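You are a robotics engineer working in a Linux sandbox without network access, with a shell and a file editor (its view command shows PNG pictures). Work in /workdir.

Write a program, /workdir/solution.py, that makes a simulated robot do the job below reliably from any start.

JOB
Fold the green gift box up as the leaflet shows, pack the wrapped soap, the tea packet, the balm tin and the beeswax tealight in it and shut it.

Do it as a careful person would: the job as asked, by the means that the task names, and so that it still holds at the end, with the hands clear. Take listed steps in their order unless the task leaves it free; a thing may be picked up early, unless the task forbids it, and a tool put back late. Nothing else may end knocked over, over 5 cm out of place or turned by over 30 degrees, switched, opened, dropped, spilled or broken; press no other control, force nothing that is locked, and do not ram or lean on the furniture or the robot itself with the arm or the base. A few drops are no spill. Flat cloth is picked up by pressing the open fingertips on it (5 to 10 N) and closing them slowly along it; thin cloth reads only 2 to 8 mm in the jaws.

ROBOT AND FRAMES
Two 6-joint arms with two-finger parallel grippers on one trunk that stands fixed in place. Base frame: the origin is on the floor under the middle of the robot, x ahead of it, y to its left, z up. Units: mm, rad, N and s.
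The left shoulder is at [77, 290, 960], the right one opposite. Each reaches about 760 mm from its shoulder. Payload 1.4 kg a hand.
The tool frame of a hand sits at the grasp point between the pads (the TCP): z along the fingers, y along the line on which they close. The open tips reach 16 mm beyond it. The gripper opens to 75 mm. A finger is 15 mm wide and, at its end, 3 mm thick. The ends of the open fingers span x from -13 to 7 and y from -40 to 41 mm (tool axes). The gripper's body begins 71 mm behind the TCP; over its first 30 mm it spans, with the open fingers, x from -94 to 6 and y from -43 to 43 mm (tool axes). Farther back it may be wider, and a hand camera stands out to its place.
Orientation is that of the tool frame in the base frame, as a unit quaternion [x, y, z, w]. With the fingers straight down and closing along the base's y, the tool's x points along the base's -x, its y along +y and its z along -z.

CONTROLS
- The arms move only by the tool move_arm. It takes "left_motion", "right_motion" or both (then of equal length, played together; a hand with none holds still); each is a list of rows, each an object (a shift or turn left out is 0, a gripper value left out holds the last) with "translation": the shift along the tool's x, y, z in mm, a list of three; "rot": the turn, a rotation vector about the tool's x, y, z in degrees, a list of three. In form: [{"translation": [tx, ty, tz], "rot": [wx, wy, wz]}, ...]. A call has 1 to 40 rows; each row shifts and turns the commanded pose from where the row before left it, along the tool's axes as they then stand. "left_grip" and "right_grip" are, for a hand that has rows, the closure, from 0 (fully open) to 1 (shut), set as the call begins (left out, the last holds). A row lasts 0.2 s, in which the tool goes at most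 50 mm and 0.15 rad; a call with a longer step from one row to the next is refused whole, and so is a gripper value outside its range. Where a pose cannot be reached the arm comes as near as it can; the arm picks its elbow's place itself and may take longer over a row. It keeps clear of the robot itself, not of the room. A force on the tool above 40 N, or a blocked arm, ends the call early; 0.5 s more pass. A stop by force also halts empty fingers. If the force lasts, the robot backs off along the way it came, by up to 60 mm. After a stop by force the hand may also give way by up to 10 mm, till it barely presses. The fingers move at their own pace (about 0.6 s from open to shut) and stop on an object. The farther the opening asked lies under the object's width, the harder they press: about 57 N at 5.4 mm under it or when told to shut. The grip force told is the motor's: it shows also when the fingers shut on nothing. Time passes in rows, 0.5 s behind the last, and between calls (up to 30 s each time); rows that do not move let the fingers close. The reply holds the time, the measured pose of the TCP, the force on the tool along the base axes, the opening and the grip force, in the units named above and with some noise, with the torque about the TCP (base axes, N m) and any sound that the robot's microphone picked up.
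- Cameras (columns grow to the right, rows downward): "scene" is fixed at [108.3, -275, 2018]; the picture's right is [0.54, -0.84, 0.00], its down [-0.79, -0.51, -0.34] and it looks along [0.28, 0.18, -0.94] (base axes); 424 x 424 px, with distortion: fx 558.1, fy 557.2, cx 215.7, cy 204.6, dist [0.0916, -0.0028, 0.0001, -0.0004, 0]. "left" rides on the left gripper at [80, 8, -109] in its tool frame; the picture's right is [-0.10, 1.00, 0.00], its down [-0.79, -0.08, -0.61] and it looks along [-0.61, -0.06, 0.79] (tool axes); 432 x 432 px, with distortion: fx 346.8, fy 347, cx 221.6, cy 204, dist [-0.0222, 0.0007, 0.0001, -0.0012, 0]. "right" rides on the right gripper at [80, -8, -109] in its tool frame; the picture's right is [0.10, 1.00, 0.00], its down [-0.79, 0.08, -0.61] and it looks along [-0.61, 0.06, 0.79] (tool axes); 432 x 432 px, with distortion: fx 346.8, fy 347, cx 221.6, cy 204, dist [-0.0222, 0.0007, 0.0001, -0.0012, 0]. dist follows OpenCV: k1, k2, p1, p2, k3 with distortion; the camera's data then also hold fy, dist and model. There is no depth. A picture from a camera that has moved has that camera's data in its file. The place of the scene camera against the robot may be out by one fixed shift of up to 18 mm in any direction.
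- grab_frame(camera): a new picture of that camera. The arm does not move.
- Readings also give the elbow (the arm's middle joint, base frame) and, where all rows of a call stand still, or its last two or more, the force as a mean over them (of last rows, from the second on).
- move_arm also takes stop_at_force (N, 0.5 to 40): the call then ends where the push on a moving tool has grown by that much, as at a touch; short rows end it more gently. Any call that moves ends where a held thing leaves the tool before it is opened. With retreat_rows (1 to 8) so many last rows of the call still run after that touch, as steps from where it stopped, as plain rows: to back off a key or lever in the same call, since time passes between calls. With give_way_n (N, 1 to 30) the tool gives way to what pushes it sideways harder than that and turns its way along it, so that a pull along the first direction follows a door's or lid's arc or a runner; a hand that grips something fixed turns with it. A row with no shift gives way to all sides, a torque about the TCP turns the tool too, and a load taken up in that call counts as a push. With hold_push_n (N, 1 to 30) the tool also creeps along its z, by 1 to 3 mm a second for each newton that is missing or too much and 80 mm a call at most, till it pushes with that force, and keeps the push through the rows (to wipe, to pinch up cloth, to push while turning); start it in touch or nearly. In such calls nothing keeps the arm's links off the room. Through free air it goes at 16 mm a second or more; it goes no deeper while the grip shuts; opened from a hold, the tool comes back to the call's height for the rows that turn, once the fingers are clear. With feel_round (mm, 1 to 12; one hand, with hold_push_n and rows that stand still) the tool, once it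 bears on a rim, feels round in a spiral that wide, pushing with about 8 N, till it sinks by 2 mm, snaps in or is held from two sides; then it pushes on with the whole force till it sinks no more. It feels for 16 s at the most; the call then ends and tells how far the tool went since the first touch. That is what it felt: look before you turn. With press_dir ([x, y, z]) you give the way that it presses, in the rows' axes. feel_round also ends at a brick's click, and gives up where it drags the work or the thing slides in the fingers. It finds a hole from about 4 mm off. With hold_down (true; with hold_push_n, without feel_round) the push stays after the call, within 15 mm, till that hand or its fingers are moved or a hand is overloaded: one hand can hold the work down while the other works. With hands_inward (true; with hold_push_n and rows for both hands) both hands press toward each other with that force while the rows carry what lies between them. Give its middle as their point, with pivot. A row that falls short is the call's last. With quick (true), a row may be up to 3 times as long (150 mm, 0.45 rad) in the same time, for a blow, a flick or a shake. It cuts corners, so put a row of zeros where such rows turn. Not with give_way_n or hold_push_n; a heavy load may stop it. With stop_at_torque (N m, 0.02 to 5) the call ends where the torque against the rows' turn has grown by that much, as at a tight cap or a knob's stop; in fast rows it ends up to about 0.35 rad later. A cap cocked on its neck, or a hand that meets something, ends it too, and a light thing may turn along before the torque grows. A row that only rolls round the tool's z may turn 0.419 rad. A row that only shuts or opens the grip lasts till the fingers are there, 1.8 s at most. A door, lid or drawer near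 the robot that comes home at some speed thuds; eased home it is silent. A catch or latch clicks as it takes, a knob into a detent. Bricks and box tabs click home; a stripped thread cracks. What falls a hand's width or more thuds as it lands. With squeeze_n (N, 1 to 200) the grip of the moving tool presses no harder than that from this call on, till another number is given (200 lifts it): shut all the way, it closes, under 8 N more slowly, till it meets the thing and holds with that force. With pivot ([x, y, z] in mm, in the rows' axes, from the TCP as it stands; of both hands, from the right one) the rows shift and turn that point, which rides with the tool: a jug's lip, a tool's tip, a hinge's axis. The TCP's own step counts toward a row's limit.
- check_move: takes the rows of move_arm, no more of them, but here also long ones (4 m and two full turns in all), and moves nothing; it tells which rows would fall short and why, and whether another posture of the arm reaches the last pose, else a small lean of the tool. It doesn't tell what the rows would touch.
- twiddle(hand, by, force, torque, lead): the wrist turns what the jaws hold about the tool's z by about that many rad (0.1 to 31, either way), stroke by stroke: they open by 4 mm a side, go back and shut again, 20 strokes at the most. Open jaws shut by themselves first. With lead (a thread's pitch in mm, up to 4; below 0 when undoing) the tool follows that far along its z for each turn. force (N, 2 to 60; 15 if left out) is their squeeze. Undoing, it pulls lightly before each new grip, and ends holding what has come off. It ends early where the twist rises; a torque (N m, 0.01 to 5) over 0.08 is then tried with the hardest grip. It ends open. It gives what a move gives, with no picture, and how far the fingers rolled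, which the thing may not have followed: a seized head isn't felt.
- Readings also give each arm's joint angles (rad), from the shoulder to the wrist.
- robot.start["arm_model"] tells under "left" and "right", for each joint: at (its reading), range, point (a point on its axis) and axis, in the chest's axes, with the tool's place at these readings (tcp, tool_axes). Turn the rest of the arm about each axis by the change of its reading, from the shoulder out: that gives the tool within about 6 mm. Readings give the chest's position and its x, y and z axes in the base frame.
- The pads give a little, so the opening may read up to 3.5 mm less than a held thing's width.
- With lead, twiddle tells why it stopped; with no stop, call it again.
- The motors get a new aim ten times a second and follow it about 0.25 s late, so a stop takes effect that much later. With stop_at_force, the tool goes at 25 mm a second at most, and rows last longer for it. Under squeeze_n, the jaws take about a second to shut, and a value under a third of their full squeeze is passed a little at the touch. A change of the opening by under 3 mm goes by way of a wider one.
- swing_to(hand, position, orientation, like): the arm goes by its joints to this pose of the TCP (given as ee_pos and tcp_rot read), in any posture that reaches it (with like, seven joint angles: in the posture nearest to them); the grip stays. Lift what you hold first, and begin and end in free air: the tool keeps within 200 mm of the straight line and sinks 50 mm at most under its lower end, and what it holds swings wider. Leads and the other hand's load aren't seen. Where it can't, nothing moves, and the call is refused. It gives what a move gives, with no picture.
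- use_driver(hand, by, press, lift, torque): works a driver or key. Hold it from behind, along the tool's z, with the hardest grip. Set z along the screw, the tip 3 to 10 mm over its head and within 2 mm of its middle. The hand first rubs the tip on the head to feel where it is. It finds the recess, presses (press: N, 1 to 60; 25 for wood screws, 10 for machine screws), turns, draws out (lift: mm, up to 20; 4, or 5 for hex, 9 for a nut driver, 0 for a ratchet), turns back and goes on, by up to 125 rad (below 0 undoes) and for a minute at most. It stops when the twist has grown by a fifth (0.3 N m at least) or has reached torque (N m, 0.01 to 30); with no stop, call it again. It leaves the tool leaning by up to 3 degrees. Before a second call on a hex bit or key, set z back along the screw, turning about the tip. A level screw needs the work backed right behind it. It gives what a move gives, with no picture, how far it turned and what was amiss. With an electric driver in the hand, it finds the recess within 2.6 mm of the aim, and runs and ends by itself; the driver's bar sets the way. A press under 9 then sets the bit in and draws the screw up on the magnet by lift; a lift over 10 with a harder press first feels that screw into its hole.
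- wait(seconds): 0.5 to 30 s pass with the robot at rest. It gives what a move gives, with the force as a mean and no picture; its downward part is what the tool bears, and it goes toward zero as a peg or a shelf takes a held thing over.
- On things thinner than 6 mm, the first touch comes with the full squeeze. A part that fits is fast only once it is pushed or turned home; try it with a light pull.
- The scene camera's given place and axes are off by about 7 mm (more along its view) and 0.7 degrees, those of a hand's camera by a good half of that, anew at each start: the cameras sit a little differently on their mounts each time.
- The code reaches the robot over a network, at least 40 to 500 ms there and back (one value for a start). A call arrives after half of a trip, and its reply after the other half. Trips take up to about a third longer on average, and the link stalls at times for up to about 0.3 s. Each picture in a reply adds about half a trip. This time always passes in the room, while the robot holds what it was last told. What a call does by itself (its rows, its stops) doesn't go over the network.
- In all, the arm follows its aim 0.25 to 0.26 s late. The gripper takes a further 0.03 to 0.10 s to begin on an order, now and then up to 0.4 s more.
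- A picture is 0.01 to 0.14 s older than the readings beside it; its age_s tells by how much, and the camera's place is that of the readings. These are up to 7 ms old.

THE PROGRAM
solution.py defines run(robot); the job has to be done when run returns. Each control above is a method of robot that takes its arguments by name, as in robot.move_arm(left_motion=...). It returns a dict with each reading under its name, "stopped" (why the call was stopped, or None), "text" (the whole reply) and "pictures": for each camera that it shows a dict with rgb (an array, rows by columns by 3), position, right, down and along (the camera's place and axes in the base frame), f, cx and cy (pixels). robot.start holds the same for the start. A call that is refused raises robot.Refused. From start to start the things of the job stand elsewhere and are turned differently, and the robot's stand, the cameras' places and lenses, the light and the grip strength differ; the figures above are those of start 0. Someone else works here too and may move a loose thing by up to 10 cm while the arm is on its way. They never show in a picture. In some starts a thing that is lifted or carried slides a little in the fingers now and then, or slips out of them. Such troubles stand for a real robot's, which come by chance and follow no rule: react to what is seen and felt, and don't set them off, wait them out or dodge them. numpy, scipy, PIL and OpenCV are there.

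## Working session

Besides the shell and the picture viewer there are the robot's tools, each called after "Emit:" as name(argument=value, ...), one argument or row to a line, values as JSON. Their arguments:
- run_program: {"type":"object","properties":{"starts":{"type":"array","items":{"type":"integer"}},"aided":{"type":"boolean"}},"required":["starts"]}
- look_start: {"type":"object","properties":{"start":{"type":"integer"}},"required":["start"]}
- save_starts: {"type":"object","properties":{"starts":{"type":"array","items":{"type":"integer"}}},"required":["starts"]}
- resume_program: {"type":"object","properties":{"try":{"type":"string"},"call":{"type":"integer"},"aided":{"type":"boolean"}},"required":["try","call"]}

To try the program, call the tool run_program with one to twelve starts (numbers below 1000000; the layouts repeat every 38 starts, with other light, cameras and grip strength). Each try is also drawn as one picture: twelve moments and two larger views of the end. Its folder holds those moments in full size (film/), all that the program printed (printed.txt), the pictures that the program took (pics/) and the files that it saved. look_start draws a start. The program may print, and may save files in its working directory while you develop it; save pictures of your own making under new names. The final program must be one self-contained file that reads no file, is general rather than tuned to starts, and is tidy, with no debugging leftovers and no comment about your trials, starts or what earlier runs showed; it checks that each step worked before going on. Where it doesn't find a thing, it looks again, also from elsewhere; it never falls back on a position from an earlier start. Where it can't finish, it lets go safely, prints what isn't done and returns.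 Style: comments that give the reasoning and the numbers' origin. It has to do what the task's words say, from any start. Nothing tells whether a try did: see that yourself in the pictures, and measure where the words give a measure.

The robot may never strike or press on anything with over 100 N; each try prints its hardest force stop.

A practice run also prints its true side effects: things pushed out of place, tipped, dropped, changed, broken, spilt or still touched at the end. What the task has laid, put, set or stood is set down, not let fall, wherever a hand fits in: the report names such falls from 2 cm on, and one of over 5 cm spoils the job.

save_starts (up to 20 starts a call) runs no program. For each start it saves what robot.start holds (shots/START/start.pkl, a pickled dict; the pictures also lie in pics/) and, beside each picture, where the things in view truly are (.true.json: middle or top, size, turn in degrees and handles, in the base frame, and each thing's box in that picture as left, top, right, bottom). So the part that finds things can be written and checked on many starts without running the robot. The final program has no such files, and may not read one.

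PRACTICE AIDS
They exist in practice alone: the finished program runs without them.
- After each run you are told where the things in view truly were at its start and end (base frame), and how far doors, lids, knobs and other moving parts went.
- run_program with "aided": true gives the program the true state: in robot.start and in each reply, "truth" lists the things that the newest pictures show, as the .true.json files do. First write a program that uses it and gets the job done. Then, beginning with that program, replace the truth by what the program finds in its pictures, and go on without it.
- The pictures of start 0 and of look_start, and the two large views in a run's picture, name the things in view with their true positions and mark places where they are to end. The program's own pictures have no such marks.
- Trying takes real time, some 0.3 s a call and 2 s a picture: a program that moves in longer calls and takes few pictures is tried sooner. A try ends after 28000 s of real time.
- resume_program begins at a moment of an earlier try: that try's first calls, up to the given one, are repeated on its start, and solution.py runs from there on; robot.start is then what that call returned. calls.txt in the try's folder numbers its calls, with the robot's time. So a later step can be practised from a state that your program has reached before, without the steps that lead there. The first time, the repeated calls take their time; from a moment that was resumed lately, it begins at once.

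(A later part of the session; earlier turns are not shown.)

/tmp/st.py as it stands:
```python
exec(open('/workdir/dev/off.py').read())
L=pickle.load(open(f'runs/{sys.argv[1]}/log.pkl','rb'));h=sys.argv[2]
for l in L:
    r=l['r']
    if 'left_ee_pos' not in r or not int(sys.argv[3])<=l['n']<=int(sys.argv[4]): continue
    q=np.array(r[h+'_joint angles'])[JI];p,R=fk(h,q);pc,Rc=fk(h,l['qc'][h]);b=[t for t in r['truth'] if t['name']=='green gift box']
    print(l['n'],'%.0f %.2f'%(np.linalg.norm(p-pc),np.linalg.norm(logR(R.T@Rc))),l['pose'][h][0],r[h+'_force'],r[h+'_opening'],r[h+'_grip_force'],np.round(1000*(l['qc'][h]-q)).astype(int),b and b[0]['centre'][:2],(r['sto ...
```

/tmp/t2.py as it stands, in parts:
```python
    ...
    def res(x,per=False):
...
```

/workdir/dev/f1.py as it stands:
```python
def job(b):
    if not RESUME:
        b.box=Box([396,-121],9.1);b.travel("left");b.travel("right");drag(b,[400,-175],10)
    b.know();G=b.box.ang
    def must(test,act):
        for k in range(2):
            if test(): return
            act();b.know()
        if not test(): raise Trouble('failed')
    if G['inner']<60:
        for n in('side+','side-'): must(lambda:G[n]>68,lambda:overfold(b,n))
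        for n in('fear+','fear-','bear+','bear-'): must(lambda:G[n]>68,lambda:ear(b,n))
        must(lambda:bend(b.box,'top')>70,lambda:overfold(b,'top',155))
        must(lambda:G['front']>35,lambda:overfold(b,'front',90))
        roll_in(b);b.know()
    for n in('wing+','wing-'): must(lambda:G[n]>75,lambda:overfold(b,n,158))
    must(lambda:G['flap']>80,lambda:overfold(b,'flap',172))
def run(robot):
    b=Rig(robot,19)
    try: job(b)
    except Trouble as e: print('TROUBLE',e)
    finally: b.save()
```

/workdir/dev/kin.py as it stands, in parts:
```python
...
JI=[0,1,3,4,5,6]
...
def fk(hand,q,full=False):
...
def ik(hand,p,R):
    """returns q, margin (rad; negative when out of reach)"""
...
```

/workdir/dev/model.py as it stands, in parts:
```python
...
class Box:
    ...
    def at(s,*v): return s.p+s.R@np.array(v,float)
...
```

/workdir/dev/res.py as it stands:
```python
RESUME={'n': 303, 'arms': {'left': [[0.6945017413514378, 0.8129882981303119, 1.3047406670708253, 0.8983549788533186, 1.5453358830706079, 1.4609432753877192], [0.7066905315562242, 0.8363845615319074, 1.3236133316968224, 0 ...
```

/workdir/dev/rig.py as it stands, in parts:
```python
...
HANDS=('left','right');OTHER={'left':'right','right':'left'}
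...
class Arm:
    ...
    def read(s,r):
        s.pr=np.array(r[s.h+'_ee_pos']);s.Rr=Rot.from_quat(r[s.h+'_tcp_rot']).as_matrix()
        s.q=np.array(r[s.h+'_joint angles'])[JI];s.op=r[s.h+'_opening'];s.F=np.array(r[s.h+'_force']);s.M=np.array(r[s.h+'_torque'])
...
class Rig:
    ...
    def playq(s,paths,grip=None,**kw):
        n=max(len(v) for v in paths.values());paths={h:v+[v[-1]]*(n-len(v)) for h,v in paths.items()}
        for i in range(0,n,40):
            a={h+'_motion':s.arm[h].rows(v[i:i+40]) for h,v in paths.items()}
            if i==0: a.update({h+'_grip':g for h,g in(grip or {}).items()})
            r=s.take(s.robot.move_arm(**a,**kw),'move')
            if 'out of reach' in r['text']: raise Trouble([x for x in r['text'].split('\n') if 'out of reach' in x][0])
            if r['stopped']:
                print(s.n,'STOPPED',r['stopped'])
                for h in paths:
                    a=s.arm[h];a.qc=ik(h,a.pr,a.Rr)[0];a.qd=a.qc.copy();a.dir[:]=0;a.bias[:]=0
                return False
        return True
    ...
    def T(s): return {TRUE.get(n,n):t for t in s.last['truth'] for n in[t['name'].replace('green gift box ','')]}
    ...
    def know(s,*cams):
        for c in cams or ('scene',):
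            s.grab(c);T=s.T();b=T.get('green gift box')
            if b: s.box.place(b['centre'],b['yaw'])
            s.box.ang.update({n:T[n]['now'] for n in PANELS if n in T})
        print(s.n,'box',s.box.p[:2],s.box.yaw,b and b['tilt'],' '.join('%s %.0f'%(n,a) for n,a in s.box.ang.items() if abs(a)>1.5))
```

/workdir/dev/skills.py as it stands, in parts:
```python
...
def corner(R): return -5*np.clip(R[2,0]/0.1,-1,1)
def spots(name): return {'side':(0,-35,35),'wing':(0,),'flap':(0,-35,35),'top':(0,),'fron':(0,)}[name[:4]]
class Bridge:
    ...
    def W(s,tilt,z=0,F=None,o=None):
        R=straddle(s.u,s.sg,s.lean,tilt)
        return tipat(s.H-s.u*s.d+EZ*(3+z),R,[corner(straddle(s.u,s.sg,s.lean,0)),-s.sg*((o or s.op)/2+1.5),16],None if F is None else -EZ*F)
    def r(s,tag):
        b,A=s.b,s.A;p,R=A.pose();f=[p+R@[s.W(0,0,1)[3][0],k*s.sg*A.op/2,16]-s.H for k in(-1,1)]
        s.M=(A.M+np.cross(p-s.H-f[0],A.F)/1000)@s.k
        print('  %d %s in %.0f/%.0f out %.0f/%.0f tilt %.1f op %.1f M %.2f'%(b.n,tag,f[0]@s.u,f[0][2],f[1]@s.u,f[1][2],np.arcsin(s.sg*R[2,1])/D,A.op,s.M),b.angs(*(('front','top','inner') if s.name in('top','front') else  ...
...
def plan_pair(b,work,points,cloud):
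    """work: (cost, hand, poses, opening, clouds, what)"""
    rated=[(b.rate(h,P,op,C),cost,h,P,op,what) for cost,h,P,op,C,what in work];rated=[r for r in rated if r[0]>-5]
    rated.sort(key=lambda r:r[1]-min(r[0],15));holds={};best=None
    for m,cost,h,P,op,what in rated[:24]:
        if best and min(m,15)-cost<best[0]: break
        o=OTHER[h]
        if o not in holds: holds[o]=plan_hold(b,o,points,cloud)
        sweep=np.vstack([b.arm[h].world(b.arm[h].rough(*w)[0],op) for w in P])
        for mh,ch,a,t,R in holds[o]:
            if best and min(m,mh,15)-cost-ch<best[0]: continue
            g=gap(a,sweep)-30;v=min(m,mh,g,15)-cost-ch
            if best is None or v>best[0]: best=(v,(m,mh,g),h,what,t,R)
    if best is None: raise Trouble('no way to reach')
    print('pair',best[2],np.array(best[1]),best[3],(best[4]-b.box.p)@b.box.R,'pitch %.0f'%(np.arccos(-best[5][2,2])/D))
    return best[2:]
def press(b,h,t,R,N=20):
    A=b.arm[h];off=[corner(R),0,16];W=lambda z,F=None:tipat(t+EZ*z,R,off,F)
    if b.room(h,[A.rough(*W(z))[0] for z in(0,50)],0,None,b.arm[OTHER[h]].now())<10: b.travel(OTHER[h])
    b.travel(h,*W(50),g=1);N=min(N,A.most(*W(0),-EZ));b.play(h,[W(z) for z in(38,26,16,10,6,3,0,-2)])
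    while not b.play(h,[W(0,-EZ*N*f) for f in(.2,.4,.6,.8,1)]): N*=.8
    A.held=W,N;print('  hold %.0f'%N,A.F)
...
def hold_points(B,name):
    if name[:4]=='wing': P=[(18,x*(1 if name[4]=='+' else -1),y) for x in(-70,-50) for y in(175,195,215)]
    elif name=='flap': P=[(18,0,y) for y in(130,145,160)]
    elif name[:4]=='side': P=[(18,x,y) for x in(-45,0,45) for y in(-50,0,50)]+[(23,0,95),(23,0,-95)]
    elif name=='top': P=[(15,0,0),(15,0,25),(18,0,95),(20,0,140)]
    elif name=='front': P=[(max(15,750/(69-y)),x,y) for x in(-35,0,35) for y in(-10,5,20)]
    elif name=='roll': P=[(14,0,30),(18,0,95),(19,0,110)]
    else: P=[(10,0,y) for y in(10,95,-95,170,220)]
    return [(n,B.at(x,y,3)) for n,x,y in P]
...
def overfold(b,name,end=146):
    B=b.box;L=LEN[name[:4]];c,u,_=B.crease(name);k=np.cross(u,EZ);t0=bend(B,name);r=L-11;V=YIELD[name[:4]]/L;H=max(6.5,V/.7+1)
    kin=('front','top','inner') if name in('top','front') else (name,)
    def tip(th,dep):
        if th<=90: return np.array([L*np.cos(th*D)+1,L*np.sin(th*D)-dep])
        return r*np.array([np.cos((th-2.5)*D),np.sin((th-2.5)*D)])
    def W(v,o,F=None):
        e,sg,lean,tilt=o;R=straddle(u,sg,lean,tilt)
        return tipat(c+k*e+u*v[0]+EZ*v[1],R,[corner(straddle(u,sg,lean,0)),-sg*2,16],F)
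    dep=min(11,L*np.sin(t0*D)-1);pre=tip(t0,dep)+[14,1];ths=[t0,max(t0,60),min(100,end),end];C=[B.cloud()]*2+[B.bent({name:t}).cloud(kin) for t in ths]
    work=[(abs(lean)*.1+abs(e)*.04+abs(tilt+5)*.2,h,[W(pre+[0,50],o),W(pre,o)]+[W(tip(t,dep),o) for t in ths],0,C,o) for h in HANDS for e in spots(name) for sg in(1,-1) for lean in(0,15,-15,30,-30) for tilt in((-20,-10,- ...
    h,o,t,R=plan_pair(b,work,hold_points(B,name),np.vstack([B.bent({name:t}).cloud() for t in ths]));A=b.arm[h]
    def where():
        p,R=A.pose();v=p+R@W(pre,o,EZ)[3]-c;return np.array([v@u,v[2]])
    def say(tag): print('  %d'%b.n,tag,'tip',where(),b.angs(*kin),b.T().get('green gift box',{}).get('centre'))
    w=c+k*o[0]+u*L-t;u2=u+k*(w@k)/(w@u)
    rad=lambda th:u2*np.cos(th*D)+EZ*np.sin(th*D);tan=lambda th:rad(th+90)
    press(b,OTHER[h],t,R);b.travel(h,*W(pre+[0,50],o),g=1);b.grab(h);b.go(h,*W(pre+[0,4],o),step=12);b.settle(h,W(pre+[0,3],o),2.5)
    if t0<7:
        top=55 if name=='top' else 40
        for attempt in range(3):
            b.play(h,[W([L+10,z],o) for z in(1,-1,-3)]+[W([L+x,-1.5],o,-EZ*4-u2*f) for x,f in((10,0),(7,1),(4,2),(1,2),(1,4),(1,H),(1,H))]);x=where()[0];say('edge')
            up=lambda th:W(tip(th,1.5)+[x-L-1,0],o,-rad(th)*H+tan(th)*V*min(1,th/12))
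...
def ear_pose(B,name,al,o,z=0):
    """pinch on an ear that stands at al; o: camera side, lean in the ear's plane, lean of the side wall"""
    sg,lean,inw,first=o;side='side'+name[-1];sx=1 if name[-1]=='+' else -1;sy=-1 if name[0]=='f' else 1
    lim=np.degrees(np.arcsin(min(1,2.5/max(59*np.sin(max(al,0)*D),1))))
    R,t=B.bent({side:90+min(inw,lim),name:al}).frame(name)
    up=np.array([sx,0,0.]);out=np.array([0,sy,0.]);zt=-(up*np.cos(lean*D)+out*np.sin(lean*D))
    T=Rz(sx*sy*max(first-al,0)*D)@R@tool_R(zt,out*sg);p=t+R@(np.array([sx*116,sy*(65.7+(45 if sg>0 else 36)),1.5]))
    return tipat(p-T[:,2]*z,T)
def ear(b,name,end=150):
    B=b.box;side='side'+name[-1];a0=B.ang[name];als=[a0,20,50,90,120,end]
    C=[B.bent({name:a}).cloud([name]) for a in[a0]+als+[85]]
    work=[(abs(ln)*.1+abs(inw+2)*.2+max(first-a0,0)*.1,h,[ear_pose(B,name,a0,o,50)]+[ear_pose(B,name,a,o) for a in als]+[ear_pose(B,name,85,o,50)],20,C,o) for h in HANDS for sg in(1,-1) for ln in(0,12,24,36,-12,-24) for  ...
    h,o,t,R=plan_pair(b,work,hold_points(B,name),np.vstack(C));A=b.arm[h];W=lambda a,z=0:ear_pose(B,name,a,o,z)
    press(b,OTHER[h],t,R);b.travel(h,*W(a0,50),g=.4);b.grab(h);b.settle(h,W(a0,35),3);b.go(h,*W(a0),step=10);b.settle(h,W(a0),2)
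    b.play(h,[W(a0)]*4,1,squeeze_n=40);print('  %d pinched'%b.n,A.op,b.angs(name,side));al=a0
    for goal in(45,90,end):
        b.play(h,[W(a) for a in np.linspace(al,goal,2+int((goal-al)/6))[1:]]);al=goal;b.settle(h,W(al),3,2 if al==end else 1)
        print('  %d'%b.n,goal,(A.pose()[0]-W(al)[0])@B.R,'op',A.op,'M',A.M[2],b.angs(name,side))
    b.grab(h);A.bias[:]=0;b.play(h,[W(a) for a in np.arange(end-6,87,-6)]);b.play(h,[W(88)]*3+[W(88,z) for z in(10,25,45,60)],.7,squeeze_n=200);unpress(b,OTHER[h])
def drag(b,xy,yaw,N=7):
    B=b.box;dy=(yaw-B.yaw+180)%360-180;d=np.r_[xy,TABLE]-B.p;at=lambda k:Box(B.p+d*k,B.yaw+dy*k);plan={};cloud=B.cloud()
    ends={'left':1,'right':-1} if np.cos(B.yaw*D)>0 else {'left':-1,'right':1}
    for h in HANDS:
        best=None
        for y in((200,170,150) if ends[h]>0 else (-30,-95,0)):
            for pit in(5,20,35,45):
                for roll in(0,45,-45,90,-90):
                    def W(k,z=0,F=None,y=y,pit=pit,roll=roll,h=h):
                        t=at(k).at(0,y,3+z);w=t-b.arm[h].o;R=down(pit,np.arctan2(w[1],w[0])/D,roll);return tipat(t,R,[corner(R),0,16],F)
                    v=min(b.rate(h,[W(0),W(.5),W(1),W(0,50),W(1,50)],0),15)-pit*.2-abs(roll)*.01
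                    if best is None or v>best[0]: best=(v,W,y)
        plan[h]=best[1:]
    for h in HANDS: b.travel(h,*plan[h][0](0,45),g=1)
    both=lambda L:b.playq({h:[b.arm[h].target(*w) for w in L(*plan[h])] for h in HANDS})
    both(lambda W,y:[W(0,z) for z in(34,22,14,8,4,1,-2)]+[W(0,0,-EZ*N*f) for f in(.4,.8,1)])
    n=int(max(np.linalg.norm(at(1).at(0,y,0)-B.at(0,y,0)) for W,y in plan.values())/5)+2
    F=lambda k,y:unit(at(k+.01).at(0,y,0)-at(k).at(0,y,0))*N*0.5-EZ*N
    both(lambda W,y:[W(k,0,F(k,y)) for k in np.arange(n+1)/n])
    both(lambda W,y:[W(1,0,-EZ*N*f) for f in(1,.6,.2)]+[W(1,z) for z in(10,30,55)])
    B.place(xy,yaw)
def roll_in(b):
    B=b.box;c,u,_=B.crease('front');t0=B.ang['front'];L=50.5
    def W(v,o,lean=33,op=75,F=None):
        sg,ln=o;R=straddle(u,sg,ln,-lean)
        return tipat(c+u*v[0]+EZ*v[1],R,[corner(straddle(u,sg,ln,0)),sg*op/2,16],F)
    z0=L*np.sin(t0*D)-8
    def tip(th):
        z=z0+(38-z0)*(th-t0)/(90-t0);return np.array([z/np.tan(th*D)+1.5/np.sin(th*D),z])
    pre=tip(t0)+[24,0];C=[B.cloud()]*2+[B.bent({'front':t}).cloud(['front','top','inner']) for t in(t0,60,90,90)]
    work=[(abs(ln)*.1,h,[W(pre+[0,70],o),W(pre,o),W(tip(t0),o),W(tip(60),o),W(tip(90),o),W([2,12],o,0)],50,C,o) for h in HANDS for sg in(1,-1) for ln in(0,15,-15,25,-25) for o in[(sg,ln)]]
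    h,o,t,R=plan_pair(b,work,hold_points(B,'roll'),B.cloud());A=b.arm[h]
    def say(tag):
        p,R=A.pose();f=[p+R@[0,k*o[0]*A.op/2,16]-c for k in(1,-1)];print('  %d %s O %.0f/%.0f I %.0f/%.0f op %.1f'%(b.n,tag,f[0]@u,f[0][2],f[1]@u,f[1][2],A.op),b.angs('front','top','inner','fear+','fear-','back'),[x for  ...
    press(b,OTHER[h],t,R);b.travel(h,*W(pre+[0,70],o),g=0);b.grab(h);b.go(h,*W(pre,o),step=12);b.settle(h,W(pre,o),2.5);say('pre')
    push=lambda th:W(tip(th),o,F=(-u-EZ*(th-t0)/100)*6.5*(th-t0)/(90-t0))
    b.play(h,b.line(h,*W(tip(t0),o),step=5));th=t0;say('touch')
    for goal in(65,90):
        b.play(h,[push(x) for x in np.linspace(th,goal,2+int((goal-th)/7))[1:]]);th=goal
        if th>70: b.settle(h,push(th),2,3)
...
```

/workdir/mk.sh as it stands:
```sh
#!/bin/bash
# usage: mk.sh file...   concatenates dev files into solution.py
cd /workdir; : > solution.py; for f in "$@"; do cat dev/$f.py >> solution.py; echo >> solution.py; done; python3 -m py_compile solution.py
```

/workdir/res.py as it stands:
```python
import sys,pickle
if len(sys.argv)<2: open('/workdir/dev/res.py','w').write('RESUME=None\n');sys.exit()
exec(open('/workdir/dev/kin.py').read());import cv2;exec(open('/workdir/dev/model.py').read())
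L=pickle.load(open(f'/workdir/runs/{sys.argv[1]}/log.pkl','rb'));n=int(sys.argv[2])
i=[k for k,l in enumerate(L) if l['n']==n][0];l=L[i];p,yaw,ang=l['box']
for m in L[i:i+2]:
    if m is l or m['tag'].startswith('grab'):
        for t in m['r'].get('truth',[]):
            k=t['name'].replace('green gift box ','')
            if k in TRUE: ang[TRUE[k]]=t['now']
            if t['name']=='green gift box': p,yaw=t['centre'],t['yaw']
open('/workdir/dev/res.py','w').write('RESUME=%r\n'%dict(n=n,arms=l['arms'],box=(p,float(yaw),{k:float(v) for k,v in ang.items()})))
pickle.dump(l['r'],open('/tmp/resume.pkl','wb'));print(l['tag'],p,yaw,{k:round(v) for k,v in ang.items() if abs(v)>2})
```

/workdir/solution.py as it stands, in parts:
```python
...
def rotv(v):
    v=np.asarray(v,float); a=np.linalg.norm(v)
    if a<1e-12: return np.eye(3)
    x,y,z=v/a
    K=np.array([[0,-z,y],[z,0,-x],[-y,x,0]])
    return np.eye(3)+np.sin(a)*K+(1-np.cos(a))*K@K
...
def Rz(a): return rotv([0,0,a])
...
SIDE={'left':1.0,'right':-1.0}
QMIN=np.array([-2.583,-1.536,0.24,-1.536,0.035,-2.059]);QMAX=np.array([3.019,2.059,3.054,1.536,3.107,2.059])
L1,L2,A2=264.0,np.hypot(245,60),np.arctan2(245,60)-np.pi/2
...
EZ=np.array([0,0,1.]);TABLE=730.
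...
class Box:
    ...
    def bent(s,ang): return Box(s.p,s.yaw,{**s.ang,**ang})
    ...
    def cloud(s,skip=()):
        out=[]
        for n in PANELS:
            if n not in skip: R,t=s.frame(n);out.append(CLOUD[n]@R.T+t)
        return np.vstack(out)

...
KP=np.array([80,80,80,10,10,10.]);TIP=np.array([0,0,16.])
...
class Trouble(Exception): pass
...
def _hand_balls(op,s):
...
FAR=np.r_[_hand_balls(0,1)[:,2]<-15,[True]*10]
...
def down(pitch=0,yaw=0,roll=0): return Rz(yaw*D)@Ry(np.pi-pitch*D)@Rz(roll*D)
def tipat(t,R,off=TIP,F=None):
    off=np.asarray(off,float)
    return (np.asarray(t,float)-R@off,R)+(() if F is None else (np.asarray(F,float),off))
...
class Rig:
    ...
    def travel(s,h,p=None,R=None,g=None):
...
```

```bash
cd /workdir; python3 /tmp/st.py 036_start19 right 305 345; python3 /tmp/st.py 036_start19 left 312 345
```

```text
305 12 0.04 [ 404.08 -231.4   838.92] [-0.4, -0.2, -2.6] 24.8 0.1 [ -4 -29  -1 -12  -3  10] [404.0, -165.0] 
306 10 0.05 [297.5   -6.03 796.77] [-2.4, -4.1, 2.0] 0.0 40.7 [  8  25 -17 -31  34 -23] [404.0, -165.0] 
307 12 0.03 [294.6   -8.7  747.26] [-1.0, 0.2, 4.6] 0.0 40.7 [  4  38  11 -48  31   7] [404.0, -165.0] 
308 66 0.21 [292.98 -11.54 745.78] [2.4, 2.4, 15.2] 0.0 40.6 [   3   67   47   64 -117   38] [404.0, -165.0] 
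309 67 0.21 [293.2  -11.15 745.86] [2.6, 1.7, 14.6] 0.0 41.0 [   3   67   47   66 -117   38] [404.0, -165.0] 
311 67 0.21 [293.2  -11.15 745.86] [3.2, 1.8, 14.0] 0.0 40.4 [   3   67   47   66 -117   38] [404.0, -165.0] 
312 67 0.21 [293.39 -10.77 746.59] [1.9, 0.9, 14.7] 0.0 41.1 [   3   69   47   66 -117   38] [404.0, -165.0] 
313 67 0.21 [293.39 -10.77 746.59] [2.2, 2.2, 13.2] 0.0 40.7 [   3   69   47   66 -117   38] [404.0, -165.0] 
314 67 0.21 [293.39 -10.77 746.59] [4.0, 2.3, 14.5] 0.0 41.0 [   3   69   47   66 -117   38] [404.0, -165.0] 
315 67 0.21 [293.21 -11.12 746.28] [2.5, 1.4, 14.7] 0.0 40.5 [   3   69   45   68 -117   38] [404.0, -165.0] 
316 67 0.21 [291.75 -10.78 746.76] [0.5, 2.1, 14.7] 0.0 41.2 [   1   71   45   63 -117   38] [404.0, -164.0] 
317 66 0.21 [291.43 -10.74 746.34] [2.9, 1.4, 13.9] 0.0 40.9 [   1   71   43   66 -115   38] [403.0, -165.0] 
318 66 0.21 [291.23 -11.11 746.15] [1.4, 1.0, 13.8] 0.0 41.0 [   1   71   42   66 -115   38] [403.0, -165.0] 
319 66 0.21 [290.98 -10.93 746.  ] [1.7, 2.1, 13.8] 0.0 41.1 [   1   71   42   66 -113   38] [403.0, -165.0] 
320 66 0.21 [290.98 -10.93 746.  ] [2.8, 1.6, 13.2] 0.0 40.9 [   1   71   42   66 -113   38] [403.0, -165.0] 
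321 66 0.21 [290.98 -10.93 746.  ] [2.4, 1.3, 13.4] 0.0 40.8 [   1   71   42   66 -113   38] [403.0, -165.0] 
322 65 0.21 [289.64 -10.39 746.2 ] [0.2, 1.4, 15.3] 0.0 40.5 [  -1   72   42   63 -113   38] [404.0, -163.0] 
323 66 0.21 [289.62 -10.41 746.84] [-0.2, 1.3, 15.7] 0.0 41.4 [  -1   74   42   61 -113   38] [403.0, -163.0] 
324 65 0.21 [288.27  -9.89 747.36] [-0.3, 2.0, 15.9] 0.0 41.0 [  -3   76   42   57 -113   38] [404.0, -162.0] 
325 65 0.20 [287.09 -10.45 747.74] [-0.8, 0.7, 17.3] 0.0 40.7 [  -4   78   42   50 -113   36] [400.0, -164.0] 
326 64 0.20 [286.65 -11.24 747.9 ] [-1.1, 1.2, 16.4] 0.0 40.9 [  -4   79   42   45 -113   36] [399.0, -165.0] 
327 62 0.19 [283.78 -12.47 747.99] [-1.1, 1.8, 18.7] 0.0 41.4 [  -8   81   42   31 -113   33] [390.0, -170.0] 
328 61 0.19 [282.98 -13.55 747.43] [-2.5, 0.7, 17.8] 0.0 40.9 [  -8   81   40   29 -112   31] [389.0, -171.0] 
329 61 0.18 [281.07 -12.39 747.89] [-1.8, -0.6, 4.6] 0.0 40.8 [ -11   85   38   29 -106   24] [385.0, -173.0] stopped in row 2 (left hand): the arm was blocked (hand on s
330 60 0.18 [279.25 -12.64 747.96] [-0.8, -0.2, 0.7] 0.0 40.8 [ -15   86   38   22 -106   24] [390.0, -169.0] 
331 43 0.16 [314.61  21.15 868.35] [-0.1, -0.4, -2.0] 0.0 40.6 [-44  63   1  72 -90   0] [390.0, -169.0] 
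333 53 0.18 [299.8   13.89 844.87] [2.8, 4.2, -1.1] 0.0 41.0 [ -52   74   33   47 -104  -20] [390.0, -169.0] 
334 69 0.19 [303.26  19.21 792.67] [-0.1, 0.9, 2.9] 0.0 41.2 [-33 115  48  -3 -93  11] [390.0, -169.0] 
335 71 0.22 [278.03 -14.25 764.39] [-1.6, -0.1, 3.1] 0.0 40.3 [ -27  115   42   36 -101   23] [390.0, -169.0] 
336 70 0.22 [277.25 -14.76 763.89] [-0.1, 0.5, 1.6] 0.0 41.3 [-27 115  40  36 -99  22] [390.0, -169.0] 
338 70 0.22 [277.14 -14.93 763.53] [0.1, 0.2, 1.0] 0.0 40.7 [-27 114  40  36 -99  22] [390.0, -169.0] 
339 70 0.22 [277.14 -14.93 763.53] [0.2, 0.7, 3.0] 0.0 40.5 [-27 114  40  36 -99  22] [390.0, -169.0] 
340 70 0.22 [277.14 -14.93 763.53] [-0.3, 0.7, 1.1] 0.0 40.9 [-27 114  40  36 -99  22] [390.0, -169.0] 
341 70 0.22 [277.73 -15.4  763.55] [-1.0, 1.0, 2.2] 0.0 40.3 [-25 114  40  36 -99  22] [390.0, -169.0] 
342 69 0.22 [277.25 -16.09 763.11] [-0.7, -0.7, 2.1] 0.0 40.8 [-25 114  38  36 -99  22] [386.0, -173.0] 
343 69 0.22 [277.25 -16.09 763.11] [-0.5, -1.0, 1.9] 0.0 40.5 [-25 114  38  36 -99  22] [381.0, -177.0] 
344 69 0.22 [277.25 -16.09 763.11] [-0.3, 0.0, 2.0] 0.0 40.8 [-25 114  38  36 -99  22] [373.0, -181.0] 
345 68 0.22 [277.03 -16.42 762.4 ] [-1.0, -1.4, 1.9] 0.0 39.9 [-25 112  38  36 -99  22] [367.0, -183.0] 
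312 92 0.25 [518.86  32.33 762.75] [0.6, -0.1, 1.4] 0.0 40.0 [-10  71  92  52 163 -53] [404.0, -165.0] 
313 67 0.22 [510.96  48.33 749.8 ] [7.0, -2.8, -2.3] 0.0 40.3 [-14  27  73  67 166 -50] [404.0, -165.0] 
314 55 0.19 [511.63  52.53 751.48] [-1.1, -0.8, -3.2] 0.0 40.0 [-17  24  47  52 158 -43] [404.0, -165.0] 
315 100 0.31 [496.95  51.58 749.52] [8.1, 0.9, 4.4] 0.0 39.5 [ 16  66 115 110  88   5] [404.0, -165.0] 
316 94 0.32 [491.69  52.36 770.62] [13.2, 0.1, -2.4] 0.0 39.4 [ 28  40 105 160  79  22] [404.0, -164.0] 
317 89 0.22 [511.48  47.75 757.21] [0.1, 0.5, 2.2] 0.0 39.5 [-13  83  91  21 127 -32] [403.0, -165.0] 
318 88 0.22 [511.93  41.81 750.46] [0.7, 0.8, 2.0] 0.0 40.1 [-20  72 102  15 124 -23] [403.0, -165.0] 
319 74 0.22 [512.62  42.91 749.71] [6.1, -3.2, -0.8] 0.0 40.2 [-22  28  92  55 151 -42] [403.0, -165.0] 
320 67 0.22 [513.35  45.64 750.06] [-0.2, -1.9, -1.3] 0.0 39.9 [-24  25  62  73 168 -49] [403.0, -165.0] 
321 88 0.29 [494.5   50.25 749.42] [10.2, -1.0, 0.0] 0.0 39.7 [ 10  55  87 124 101   2] [403.0, -165.0] 
322 93 0.32 [490.46  51.76 763.17] [12.5, -0.2, -2.3] 0.0 39.6 [ 24  46  93 163  81  17] [404.0, -163.0] 
323 92 0.32 [488.49  52.28 776.26] [12.3, -1.3, -2.1] 0.0 39.2 [ 29  48  83 166  87  28] [403.0, -163.0] 
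324 105 0.36 [483.28  53.89 784.9 ] [12.5, 1.2, -2.0] 0.0 39.8 [ 41  62  78 201  64  41] [404.0, -162.0] 
325 110 0.40 [480.39  49.64 790.65] [8.4, 4.3, -2.2] 0.0 39.3 [ 56  77  55 240   2  58] [400.0, -164.0] 
326 118 0.40 [477.32  49.05 799.16] [14.6, 1.2, -0.2] 0.0 39.6 [ 58  73  84 223  25  59] [399.0, -165.0] 
327 135 0.49 [473.95  41.25 800.28] [7.4, 5.7, 1.2] 0.0 39.6 [ 62 113  58 283 -62  67] [390.0, -170.0] 
328 149 0.49 [474.06  41.2  794.67] [11.0, 4.2, 2.5] 0.0 39.9 [ 66 125  92 248  -9  67] [389.0, -171.0] 
329 178 0.62 [468.46  35.   782.44] [1.7, -0.1, -0.4] 0.0 39.5 [ 64 142 110 327 -84  75] [385.0, -173.0] stopped in row 2 (left hand): the arm was blocked (hand on s
330 23 0.06 [461.04  46.03 820.21] [0.0, -0.1, -1.3] 0.0 39.9 [ -9 -39  -8 -10  -1  -7] [390.0, -169.0] 
331 24 0.07 [458.78  47.12 820.65] [-2.4, 0.2, -2.6] 0.0 40.5 [ -9 -39  -5 -25  -1  -7] [390.0, -169.0] 
333 22 0.07 [459.96  47.21 822.27] [-1.2, -0.3, -2.1] 0.0 39.6 [ -7 -37  -3 -25   1  -7] [390.0, -169.0] 
334 22 0.07 [460.57  46.91 822.85] [0.2, -0.4, -2.6] 0.0 39.5 [ -7 -37  -1 -25   1  -7] [390.0, -169.0] 
335 22 0.07 [460.57  46.91 822.85] [-1.5, -0.4, -2.3] 0.0 39.5 [ -7 -37  -1 -25   1  -7] [390.0, -169.0] 
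336 8 0.02 [484.56  51.84 803.86] [-9.1, 2.2, 0.5] 0.0 39.8 [-11  13 -10 -20 -12  -7] [390.0, -169.0] 
338 13 0.02 [481.15  52.73 757.48] [0.9, -0.8, 1.6] 0.0 40.4 [ -8  20  10 -51  -6   2] [390.0, -169.0] 
339 15 0.05 [489.73  48.61 757.91] [-7.9, 1.6, 1.6] 0.0 39.7 [ -8  13  -8 -54  23  24] [390.0, -169.0] 
340 15 0.05 [491.79  50.14 755.88] [6.3, -2.7, -1.0] 0.0 39.9 [ -6 -19   3 -35  24  22] [390.0, -169.0] 
341 21 0.06 [488.19  51.95 755.99] [-3.1, 1.7, -1.6] 0.0 39.7 [ -6 -26 -11 -23  22  20] [390.0, -169.0] 
342 18 0.05 [464.08  50.49 747.69] [8.7, -0.9, -0.5] 0.0 39.5 [ 19 -13  17  30 -23  26] [386.0, -173.0] 
343 13 0.02 [447.28  48.67 747.61] [7.2, -1.3, -0.9] 0.0 39.6 [ 14 -23  17  10 -16  21] [381.0, -177.0] 
344 19 0.06 [421.06  48.7  756.95] [7.4, -1.2, -1.1] 0.0 39.9 [  8 -38  12 -50   1  22] [373.0, -181.0] 
345 17 0.07 [400.87  43.8  762.48] [6.2, -2.3, -2.5] 0.0 39.7 [  5 -34  10 -50  14  21] [367.0, -183.0] 
```

View /workdir/runs/036_start19/film.png

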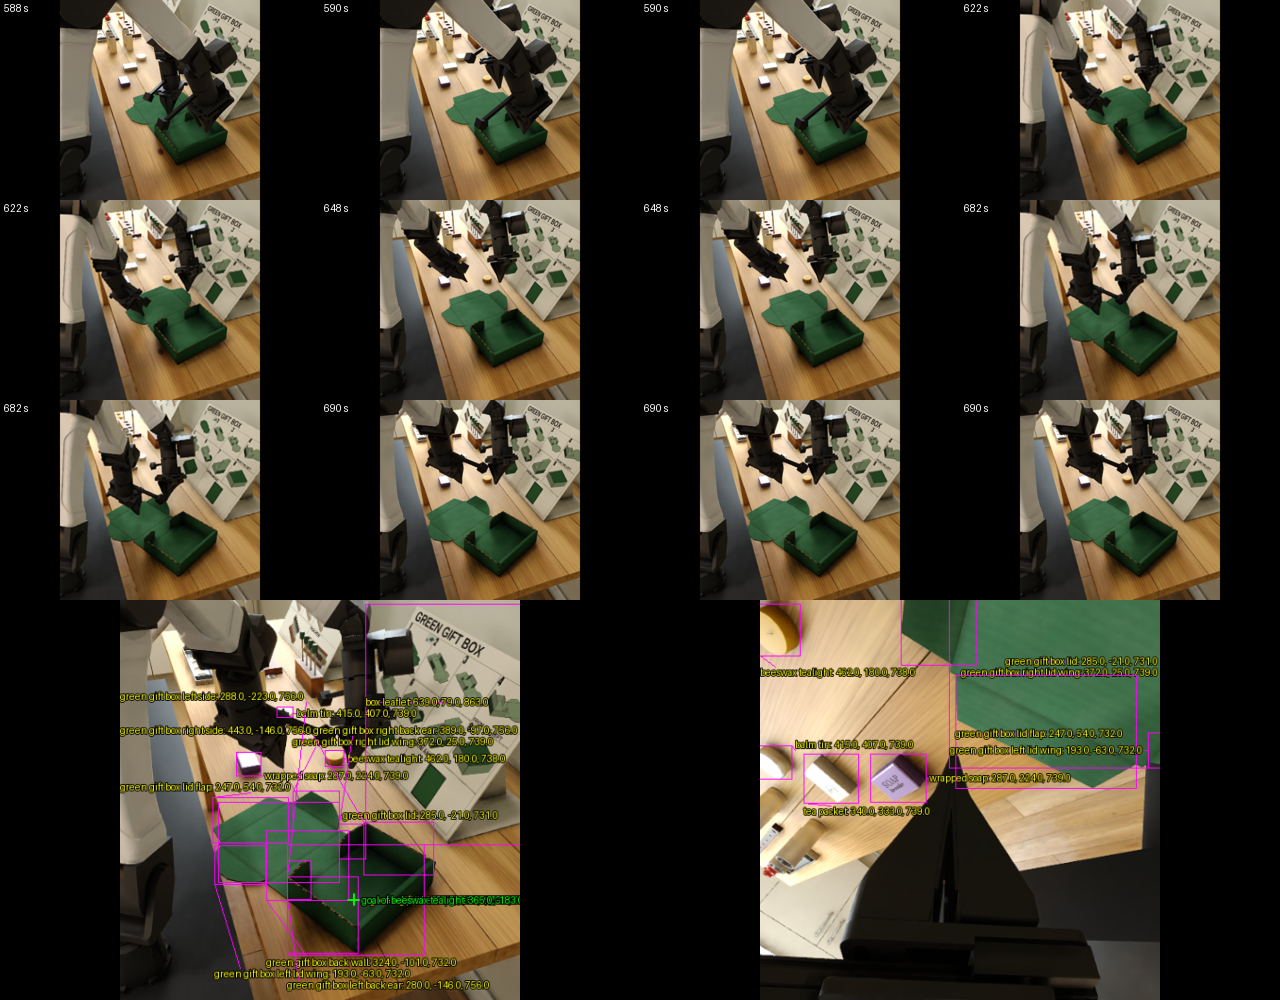

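```bash
cd /workdir; python3 - <<'E'
s=open('dev/rig.py').read()
s=s.replace("""                for h in paths:
                    a=s.arm[h];a.qc=ik""","""                for h in HANDS:
                    a=s.arm[h];a.qc=ik""")
open('dev/rig.py','w').write(s)
s=open('dev/skills.py').read()
s=s.replace("for x in(-70,-50) for y in(175,195,215)]","for x in(-30,) for y in(140,165,195,225)]").replace("[(18,0,y) for y in(130,145,160)]","[(18,x,y) for x in(-25,0,25) for y in(148,160)]")
open('dev/skills.py','w').write(s)
E
python3 res.py 034_start19 303; cat > /tmp/fixres.py <<'E'
exec(open('/workdir/dev/off.py').read());exec(open('/workdir/dev/res.py').read())
L={l['n']:l for l in pickle.load(open('runs/034_start19/log.pkl','rb'))}
from scipy.spatial.transform import Rotation as Rot
h='left';r=L[296]['r'];pm,Rm=np.array(r['left_ee_pos']),Rot.from_quat(r['left_tcp_rot']).as_matrix()
p0,R0=fk(h,L[296]['qc'][h]);p1,R1=fk(h,L[303]['qc'][h])
q=ik(h,pm+Rm@R0.T@(p1-p0),Rm@R0.T@R1)[0];print(q-np.array(L[303]['r']['left_joint angles'])[JI])
RESUME['arms'][h]=[q.tolist(),q.tolist(),[0]*6,[0]*6]
open('/workdir/dev/res.py','w').write('RESUME=%r\n'%RESUME)
E
python3 /tmp/fixres.py; cp dev/res.py /tmp/res_034_303.py; ./mk.sh kin cam cal0 res model rig skills f1; python3 /tmp/fake.py 19 | grep -v "^  [0-9]"
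```

```text
move [404.0, -165.0, 732.0] 9.0 {'front': 89, 'top': 85, 'inner': 94, 'side+': 89, 'fear+': 90, 'bear+': 85, 'side-': 90, 'fear-': 90, 'bear-': 77}
[-0.01 -0.03 -0.02  0.02 -0.02 -0.01]
pair right [-0.8 24.6  2.2] (0, 1, 30, 4) [-30. 225.   3.] pitch 10
  hold 20 [-0.8 -0.1 -2.5]
pair left [  2.1   2.8 -10.8] (0, -1, 30, 4) [ 30. 140.   3.] pitch 18
  hold 20 [-1.1 -0.2 -2.2]
pair left [25.9 -4.7 -3.9] (0, 1, -30, -8) [ 25. 148.   3.] pitch 32
  hold 16 [-1.1 -0.2 -2.2]
calls 50 cpu 34
```

```bash
cd /workdir; cat > dev/plan.py <<'E'
from scipy.spatial import cKDTree
WRIST=np.array([44,0,166.3])
def solve(h,p,R):
    """ik for arrays of poses: joint angles, margin, joint points, joint axes"""
    s=SIDE[h];o=np.array([60,300*s,960.]);w=p-R@WRIST-o;yaw=np.arctan2(w[...,1],w[...,0])
    er=np.stack([np.cos(yaw),np.sin(yaw),0*yaw],-1);ey=np.cross(EZ,er)
    M0,M1,M2=(er[...,None]*R).sum(-2),(ey[...,None]*R).sum(-2),R[...,2,:]
    e=np.arcsin(np.clip(-M1[...,2],-1,1));a=np.arctan2(M0[...,2],M2[...,2])%(2*np.pi);ca,sa=np.cos(a),np.sin(a)
    roll=np.arctan2(np.cos(e)*M1[...,0]+np.sin(e)*(sa*M0[...,0]+ca*M2[...,0]),ca*M0[...,0]-sa*M2[...,0])
    r=np.hypot(w[...,0],w[...,1])-20-74*sa;z=w[...,2]-74*ca;L=np.hypot(r,z)
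    el=np.arccos(np.clip((L*L-L1*L1-L2*L2)/(2*L1*L2),-1,1));q1=np.arctan2(r,z)-np.arctan2(L2*np.sin(el),L1+L2*np.cos(el))
    q=np.stack([-s*yaw,q1,el-A2,a-q1-el+A2,np.pi/2-s*e,-s*roll],-1)
    d=lambda t:er*np.sin(t)[...,None]+EZ*np.cos(t)[...,None]
    P=np.stack([o+0*er,o+20*er,o+20*er+L1*d(q1),o+w-74*d(a),o+w,o+w],-2)
    return q,(512-L)/100,P,np.stack([-s*EZ+0*er,ey,ey,ey,-s*d(a+np.pi/2),-s*R[...,2]],-2)
class Poses:
    """a table of poses of one arm, options by steps"""
    def __init__(s,A,table,op):
        s.p,s.R=[np.array([[w[i] for w in row] for row in table]) for i in(0,1)];B=rotv(A.base[3:])
        q,far,P,s.axes=solve(A.h,A.o+(s.p-A.o-A.base[:3])@B,B.T@s.R);s.P=A.o+(P-A.o)@B.T+A.base[:3]
        s.free=np.minimum(np.minimum(np.minimum(q,q-A.off)-QMIN,QMAX-np.maximum(q,q-A.off)).min(-1),far)
        H=_hand_balls(op,SIDE[A.h]);t=np.linspace(0,1,7)[:,None];P=s.P[...,None,:]
        s.c=np.concatenate([H[:,:3]@np.swapaxes(s.R,-1,-2)+s.p[...,None,:],P[...,4,:,:]+(P[...,3,:,:]-P[...,4,:,:])*t[::3],P[...,3,:,:]+(P[...,2,:,:]-P[...,3,:,:])*t],-2)
        s.r=np.r_[H[:,3],[34]*3,[36]*7]
    def margin(s,cloud):
        c=s.c;e=np.maximum(np.stack([c[...,0]-160,np.abs(c[...,1])-420,c[...,2]-860],-1),0)
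        m=np.minimum((s.free-0.08)*120,(np.linalg.norm(e,axis=-1)-s.r).min(-1)-12)
        m=np.minimum(m,(c[...,2]-s.r)[...,FAR].min(-1)-TABLE-3).min(-1);ok=m>-5
        if cloud is not None and ok.any():
            d=cKDTree(cloud).query(c[ok][...,FAR,:],distance_upper_bound=65)[0]-s.r[FAR]-2;m[ok]=np.minimum(m[ok],d.min((-1,-2)))
        return m
    def most(s,F):
        arm=np.cross(s.axes,(s.p+s.R@TIP)[...,None,:]-s.P);push=arm@F/1000/KP
        return 1/np.max([np.abs(push[...,3])/0.108,np.abs(push).max(-1)/0.15,np.linalg.norm((arm*push[...,None]).sum(-2),axis=-1)/102,np.linalg.norm((s.axes*push[...,None]).sum(-2),axis=-1)/0.29],0)
def holds_of(b,h,points,cloud):
    A=b.arm[h];opts=[(need,t,down(pit,np.arctan2(*(t-A.o)[1::-1])/D+da,roll),pit*.05+abs(da)*.02) for need,t in points for pit in(10,18,25,32,40,48) for da in(0,-30,30,-60,60) for roll in(0,45,-45,90,-90)]
    T=Poses(A,[[tipat(t,R),tipat(t+EZ*50,R)] for _,t,R,_ in opts],0);m=T.margin(cloud);N=np.minimum(T.most(-EZ)[:,0],20)
    cost=np.array([o[3] for o in opts])+40*np.maximum(0,1-N/[o[0] for o in opts]);keep=np.argsort(cost-np.minimum(m,15))[:200]
    return [opts[i][1:3] for i in keep],m[keep],cost[keep],T.c[keep,0],T.r
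def plan_pair(b,options,op,points,cloud,swept,extra=None,hands=HANDS):
    """options: (cost, poses, what)"""
    best=(-99,);cost=np.array([o[0] for o in options])
    for h in hands:
        T=Poses(b.arm[h],[o[1] for o in options],op);m=T.margin(cloud);order=[i for i in np.argsort(cost-np.minimum(m,15))[:40] if m[i]>-5]
        if not order: continue
        holds,mh,ch,C,r=holds_of(b,OTHER[h],points,swept);ts=np.array([t for t,_ in holds])
        for i in order:
            if min(m[i],15)-cost[i]<best[0]: break
            v=np.minimum(mh,min(m[i],15))-cost[i]-ch-(extra(options[i][2],ts) if extra else 0);j=np.nonzero(v>best[0])[0]
            if not len(j): continue
            g=((cdist(C[j].reshape(-1,3),T.c[i].reshape(-1,3))-np.tile(T.r,T.c.shape[1])).min(1).reshape(len(j),-1)-r).min(1)-30
            v=v[j]-np.maximum(0,np.minimum(mh[j],min(m[i],15))-g);k=v.argmax()
            if v[k]>best[0]: best=(v[k],np.array([m[i],mh[j[k]],g[k]]),h,options[i][2],*holds[j[k]])
    return best
def pair(b,*a,**k):
    best=plan_pair(b,*a,**k)
    if DRY: raise Trouble(best)
    if best[0]<-25 or best[1].min()<-8: raise Trouble('no way to reach %s'%(best[:2],))
    print('pair %.0f'%best[0],best[2],best[1],best[3],(best[4]-b.box.p)@b.box.R,'pitch %.0f'%(np.arccos(-best[5][2,2])/D))
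    return best[2:]
DRY=False
E
python3 - <<'E'
s=open('/workdir/dev/skills.py').read()
a=s.index("def spots(name)");b=s.index("def press(")
s=s[:a]+"def spots(name): return {'side':(0,-35,35),'wing':(0,-15,15),'flap':(0,-35,35),'top':(0,),'fron':(0,)}[name[:4]]\n"+s[b:]
a=s.index("    dep=min(11,L*np.sin");b=s.index("    def where():")
s=s[:a]+'''    dep=min(11,L*np.sin(t0*D)-1);pre=tip(t0,dep)+[14,1];ths=[t0,max(t0,60),min(100,end),end]
    work=[(abs(lean)*.1+abs(e)*.04+abs(tilt+5)*.2,[W(pre+[0,50],o),W(pre,o)]+[W(tip(t,dep),o) for t in ths[1:]],o) for e in spots(name) for sg in(1,-1) for lean in(0,15,-15,30,-30) for tilt in((-20,-10,-3,6) if t0>7 else (-10,-3,4,10)) for o in[(e,sg,lean,tilt)]]
    def aside(o,ts):
        w=c+k*o[0]+u*L-ts;return 60*np.maximum(0,np.abs(w@k)/(w@u)-.12)
    h,o,t,R=pair(b,work,0,hold_points(B,name),B.cloud(kin),np.vstack([B.bent({name:t}).cloud() for t in ths]),aside);A=b.arm[h]
'''+s[b:]
a=s.index("    C=[B.bent({name:a}).cloud([name])");b=s.index("    press(b,OTHER[h],t,R);b.travel(h,*W(a0,50),g=.4)")
s=s[:a]+'''    work=[(abs(ln)*.1+abs(inw+2)*.2+max(first-a0,0)*.1,[ear_pose(B,name,a0,o,50)]+[ear_pose(B,name,a,o) for a in als]+[ear_pose(B,name,85,o,50)],o) for sg in(1,-1) for ln in(0,12,24,36,-12,-24) for inw in(-2,) for first in(-30,10,25) for o in[(sg,ln,inw,first)]]
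    h,o,t,R=pair(b,work,20,hold_points(B,name),B.cloud([name]),np.vstack([B.bent({name:a}).cloud() for a in als]));A=b.arm[h];W=lambda a,z=0:ear_pose(B,name,a,o,z)
'''+s[b:]
s=s.replace(";C=[B.cloud()]*2+[B.bent({'front':t}).cloud(['front','top','inner']) for t in(t0,60,90,90)]","")
s=s.replace("work=[(abs(ln)*.1,h,[W(pre+[0,70],o),W(pre,o),W(tip(t0),o),W(tip(60),o),W(tip(90),o),W([2,12],o,0)],50,C,o) for h in HANDS for sg","work=[(abs(ln)*.1,[W(pre+[0,70],o),W(pre,o),W(tip(t0),o),W(tip(60),o),W(tip(90),o),W([2,12],o,0)],o) for sg")
s=s.replace("plan_pair(b,work,hold_points(B,'roll'),B.cloud())","pair(b,work,50,hold_points(B,'roll'),B.cloud(['front','top','inner']),B.cloud())")
s=s.replace("for x in(-30,) for y in(140,165,195,225)]","for x in(-32,) for y in(140,165,195,225)]")
open('/workdir/dev/skills.py','w').write(s)
E
cat > /tmp/ex.py <<'E'
import sys,pickle,time
G={};exec(open('/workdir/solution.py').read(),G);globals().update(G);G['DRY']=True;G['RESUME']=None
class R: start=pickle.load(open('/workdir/shots/19/start.pkl','rb'))
b=Rig(R,None)
S={'side+':86,'side-':86};E={**S,'fear+':85,'fear-':85,'bear+':85,'bear-':85};F={**E,'front':90,'top':90,'inner':90}
OPS={'side+':({},lambda:overfold(b,'side+',150)),'side-':({'side+':86},lambda:overfold(b,'side-',150)),
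 **{n:(S,lambda n=n:ear(b,n)) for n in('fear+','fear-','bear+','bear-')},'top':(E,lambda:overfold(b,'top',155)),'front':({**E,'top':88},lambda:overfold(b,'front',90)),'roll':({**E,'top':71,'front':51},lambda:roll_in(b)),
 'wing+':(F,lambda:overfold(b,'wing+',158)),'wing-':({**F,'wing+':90},lambda:overfold(b,'wing-',158)),'flap':({**F,'wing+':90,'wing-':90},lambda:overfold(b,'flap',170))}
def ev(n,xy,yaw):
    b.box=Box(xy,yaw,OPS[n][0])
    try: OPS[n][1]()
    except Trouble as e: return e.args[0]
def s(r): return '%4.0f%s'%(r[0],r[2][0] if len(r)>1 else ' ')
if __name__=='__main__':
    t=time.time()
    for x in(350,400,470):
        for yaw in(-35,-15,0,15,35):
            print(x,'%3d'%yaw,' | '.join(' '.join(s(ev(n,np.array([x,y])-(Rz(yaw*D)@[0,190,0])[:2],yaw)) for n in('wing+','wing-','flap')) for y in(-80,0,80)),'%.0f'%(time.time()-t),flush=True)
E
./mk.sh kin cam cal0 res model rig plan skills f1; python3 /tmp/ex.py
```

```text
350 -35   -2r   -0l  -34l |   -2l   -0l  -21l |   -1l   -1l  -17l 18
350 -15    0r  -40r  -24l |    1l  -11l  -23r |    1l   -6l  -25l 35
350   0   -1r  -99   -29l |   -7l  -99   -28l |   -1l  -99   -16l 51
350  15   -2r  -10r  -23l |    1r  -15r  -15l |    1l  -38r  -15l 71
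350  35   -7r   -1r  -37l |   -2r   -0r  -32l |    1l   -0r  -28l 92
400 -35  -14r   -3l  -32l |  -11r   -1l  -36l |   -7r   -2l  -20l 113
400 -15  -13r  -15l  -26l |  -11l   -4l  -26l |   -5l   -1l  -26l 138
400   0   -4r  -20l  -26l |   -7l  -26l  -29l |   -3l  -16l  -26l 168
400  15   -5r   -1r   -8l |  -13r  -13r  -25l |  -13l  -22r  -24l 196
400  35  -12r   -2r  -29l |  -11l   -2r  -30l |   -6l   -3r  -31l 220
470 -35  -13r   -1l  -29l |  -13r   -4l  -33l |  -33r   -6l  -31l 231
470 -15  -35r   -2l  -30l |  -50r   -1l  -24l |  -99    -9l  -27l 244
470   0  -12r  -14r  -26l |  -14l  -12r  -30l |  -11l  -21l  -25l 259
470  15  -99    -5r  -10l |  -51l   -4r  -26l |  -35l   -9r  -23l 273
470  35  -24l   -1r  -11l |  -18l   -3r  -27l |  -19l   -1r  -19l 288
```

```bash
cd /workdir; python3 - <<'E'
s=open('/workdir/dev/skills.py').read()
a=s.index("    for h in HANDS:\n        best=None");b=s.index("    for h in HANDS: b.travel(h,*plan[h][0](0,45),g=1)")
s=s[:a]+'''    for h in HANDS:
        opts=[]
        for y in((200,170,150) if ends[h]>0 else (-30,-95,0) if B.ang['front']<5 else (0,15)):
            for pit in(5,20,35,45):
                for roll in(0,45,-45,90,-90):
                    def W(k,z=0,F=None,y=y,pit=pit,roll=roll,h=h):
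                        t=at(k).at(0,y,3+z);w=t-b.arm[h].o;R=down(pit,np.arctan2(w[1],w[0])/D,roll);return tipat(t,R,[corner(R),0,16],F)
                    opts.append((pit*.2+abs(roll)*.01,W,y))
        m=np.min([Poses(b.arm[h],[[o[1](k),o[1](k,50)] for o in opts],0).margin(at(k).cloud()) for k in(0,.5,1)],0)
        i=np.argmax(np.minimum(m,15)-[o[0] for o in opts]);plan[h]=opts[i][1:];print('drag',h,m[i])
'''+s[b:]
s=s.replace("at=lambda k:Box(B.p+d*k,B.yaw+dy*k);plan={};cloud=B.cloud()","at=lambda k:Box(B.p+d*k,B.yaw+dy*k,B.ang);plan={}")
s=s.replace("plan[h][0](0,45),g=1)","plan[h][0](0,60),g=1)").replace("[W(0,z) for z in(34,22,14,8,4,1,-2)]","[W(0,z) for z in(46,34,22,14,8,4,1,-2)]").replace("[W(1,z) for z in(10,30,55)])","[W(1,z) for z in(10,30,50,70)])")
open('/workdir/dev/skills.py','w').write(s)
s=open('/workdir/dev/f1.py').read()
s=s.replace("    for n in('wing+','wing-')","    if b.box.yaw>0: drag(b,[345,-135],-22);b.know()\n    for n in('wing+','wing-')").replace("G['flap']>80,lambda:overfold(b,'flap',172)","G['flap']>35,lambda:overfold(b,'flap',95)")
open('/workdir/dev/f1.py','w').write(s)
E
./mk.sh kin cam cal0 res model rig plan skills f1; sed -i "/Bridge/d;/^def br/d" /tmp/fake.py; python3 /tmp/fake.py 19 | grep -v "^  [0-9]"
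```

```text
drag left 29.249558022152243
drag right 15.449369646983346
TROUBLE no way to reach (np.float64(-24.681376358801046), array([-4. , 20.6, -8.7]))
calls 5 cpu 1
```

```bash
cd /workdir; python3 - <<'E'
s=open('/workdir/dev/f1.py').read()
s=s.replace("    if b.box.yaw>0: drag(b,[345,-135],-22);b.know()\n    for n in('wing+','wing-'): must(lambda:G[n]>75,lambda:overfold(b,n,158))","    must(lambda:G['wing+']>80,lambda:overfold(b,'wing+',158))\n    if b.box.yaw>0: drag(b,[345,-135],-22);b.know()\n    must(lambda:G['wing-']>80,lambda:overfold(b,'wing-',158))")
open('/workdir/dev/f1.py','w').write(s)
E
./mk.sh kin cam cal0 res model rig plan skills f1; python3 /tmp/fake.py 19 | grep -v "^  [0-9]"
```

```text
pair -9 left [ 2.1 20.6 -2.8] (-15, 1, -30, -10) [-32. 195.   3.] pitch 25
  hold 19 [-1.1 -0.2 -2.2]
drag left 20.51968360701361
drag right 15.449369646983346
pair -1 left [15.5 10.2 14.7] (-15, 1, 15, -10) [ 32. 165.   3.] pitch 40
  hold 15 [-1.1 -0.2 -2.2]
pair 2 left [26.5 18.3  8.2] (-35, 1, -30, -10) [-25. 148.   3.] pitch 10
  hold 20 [-1.1 -0.2 -2.2]
calls 55 cpu 7
```

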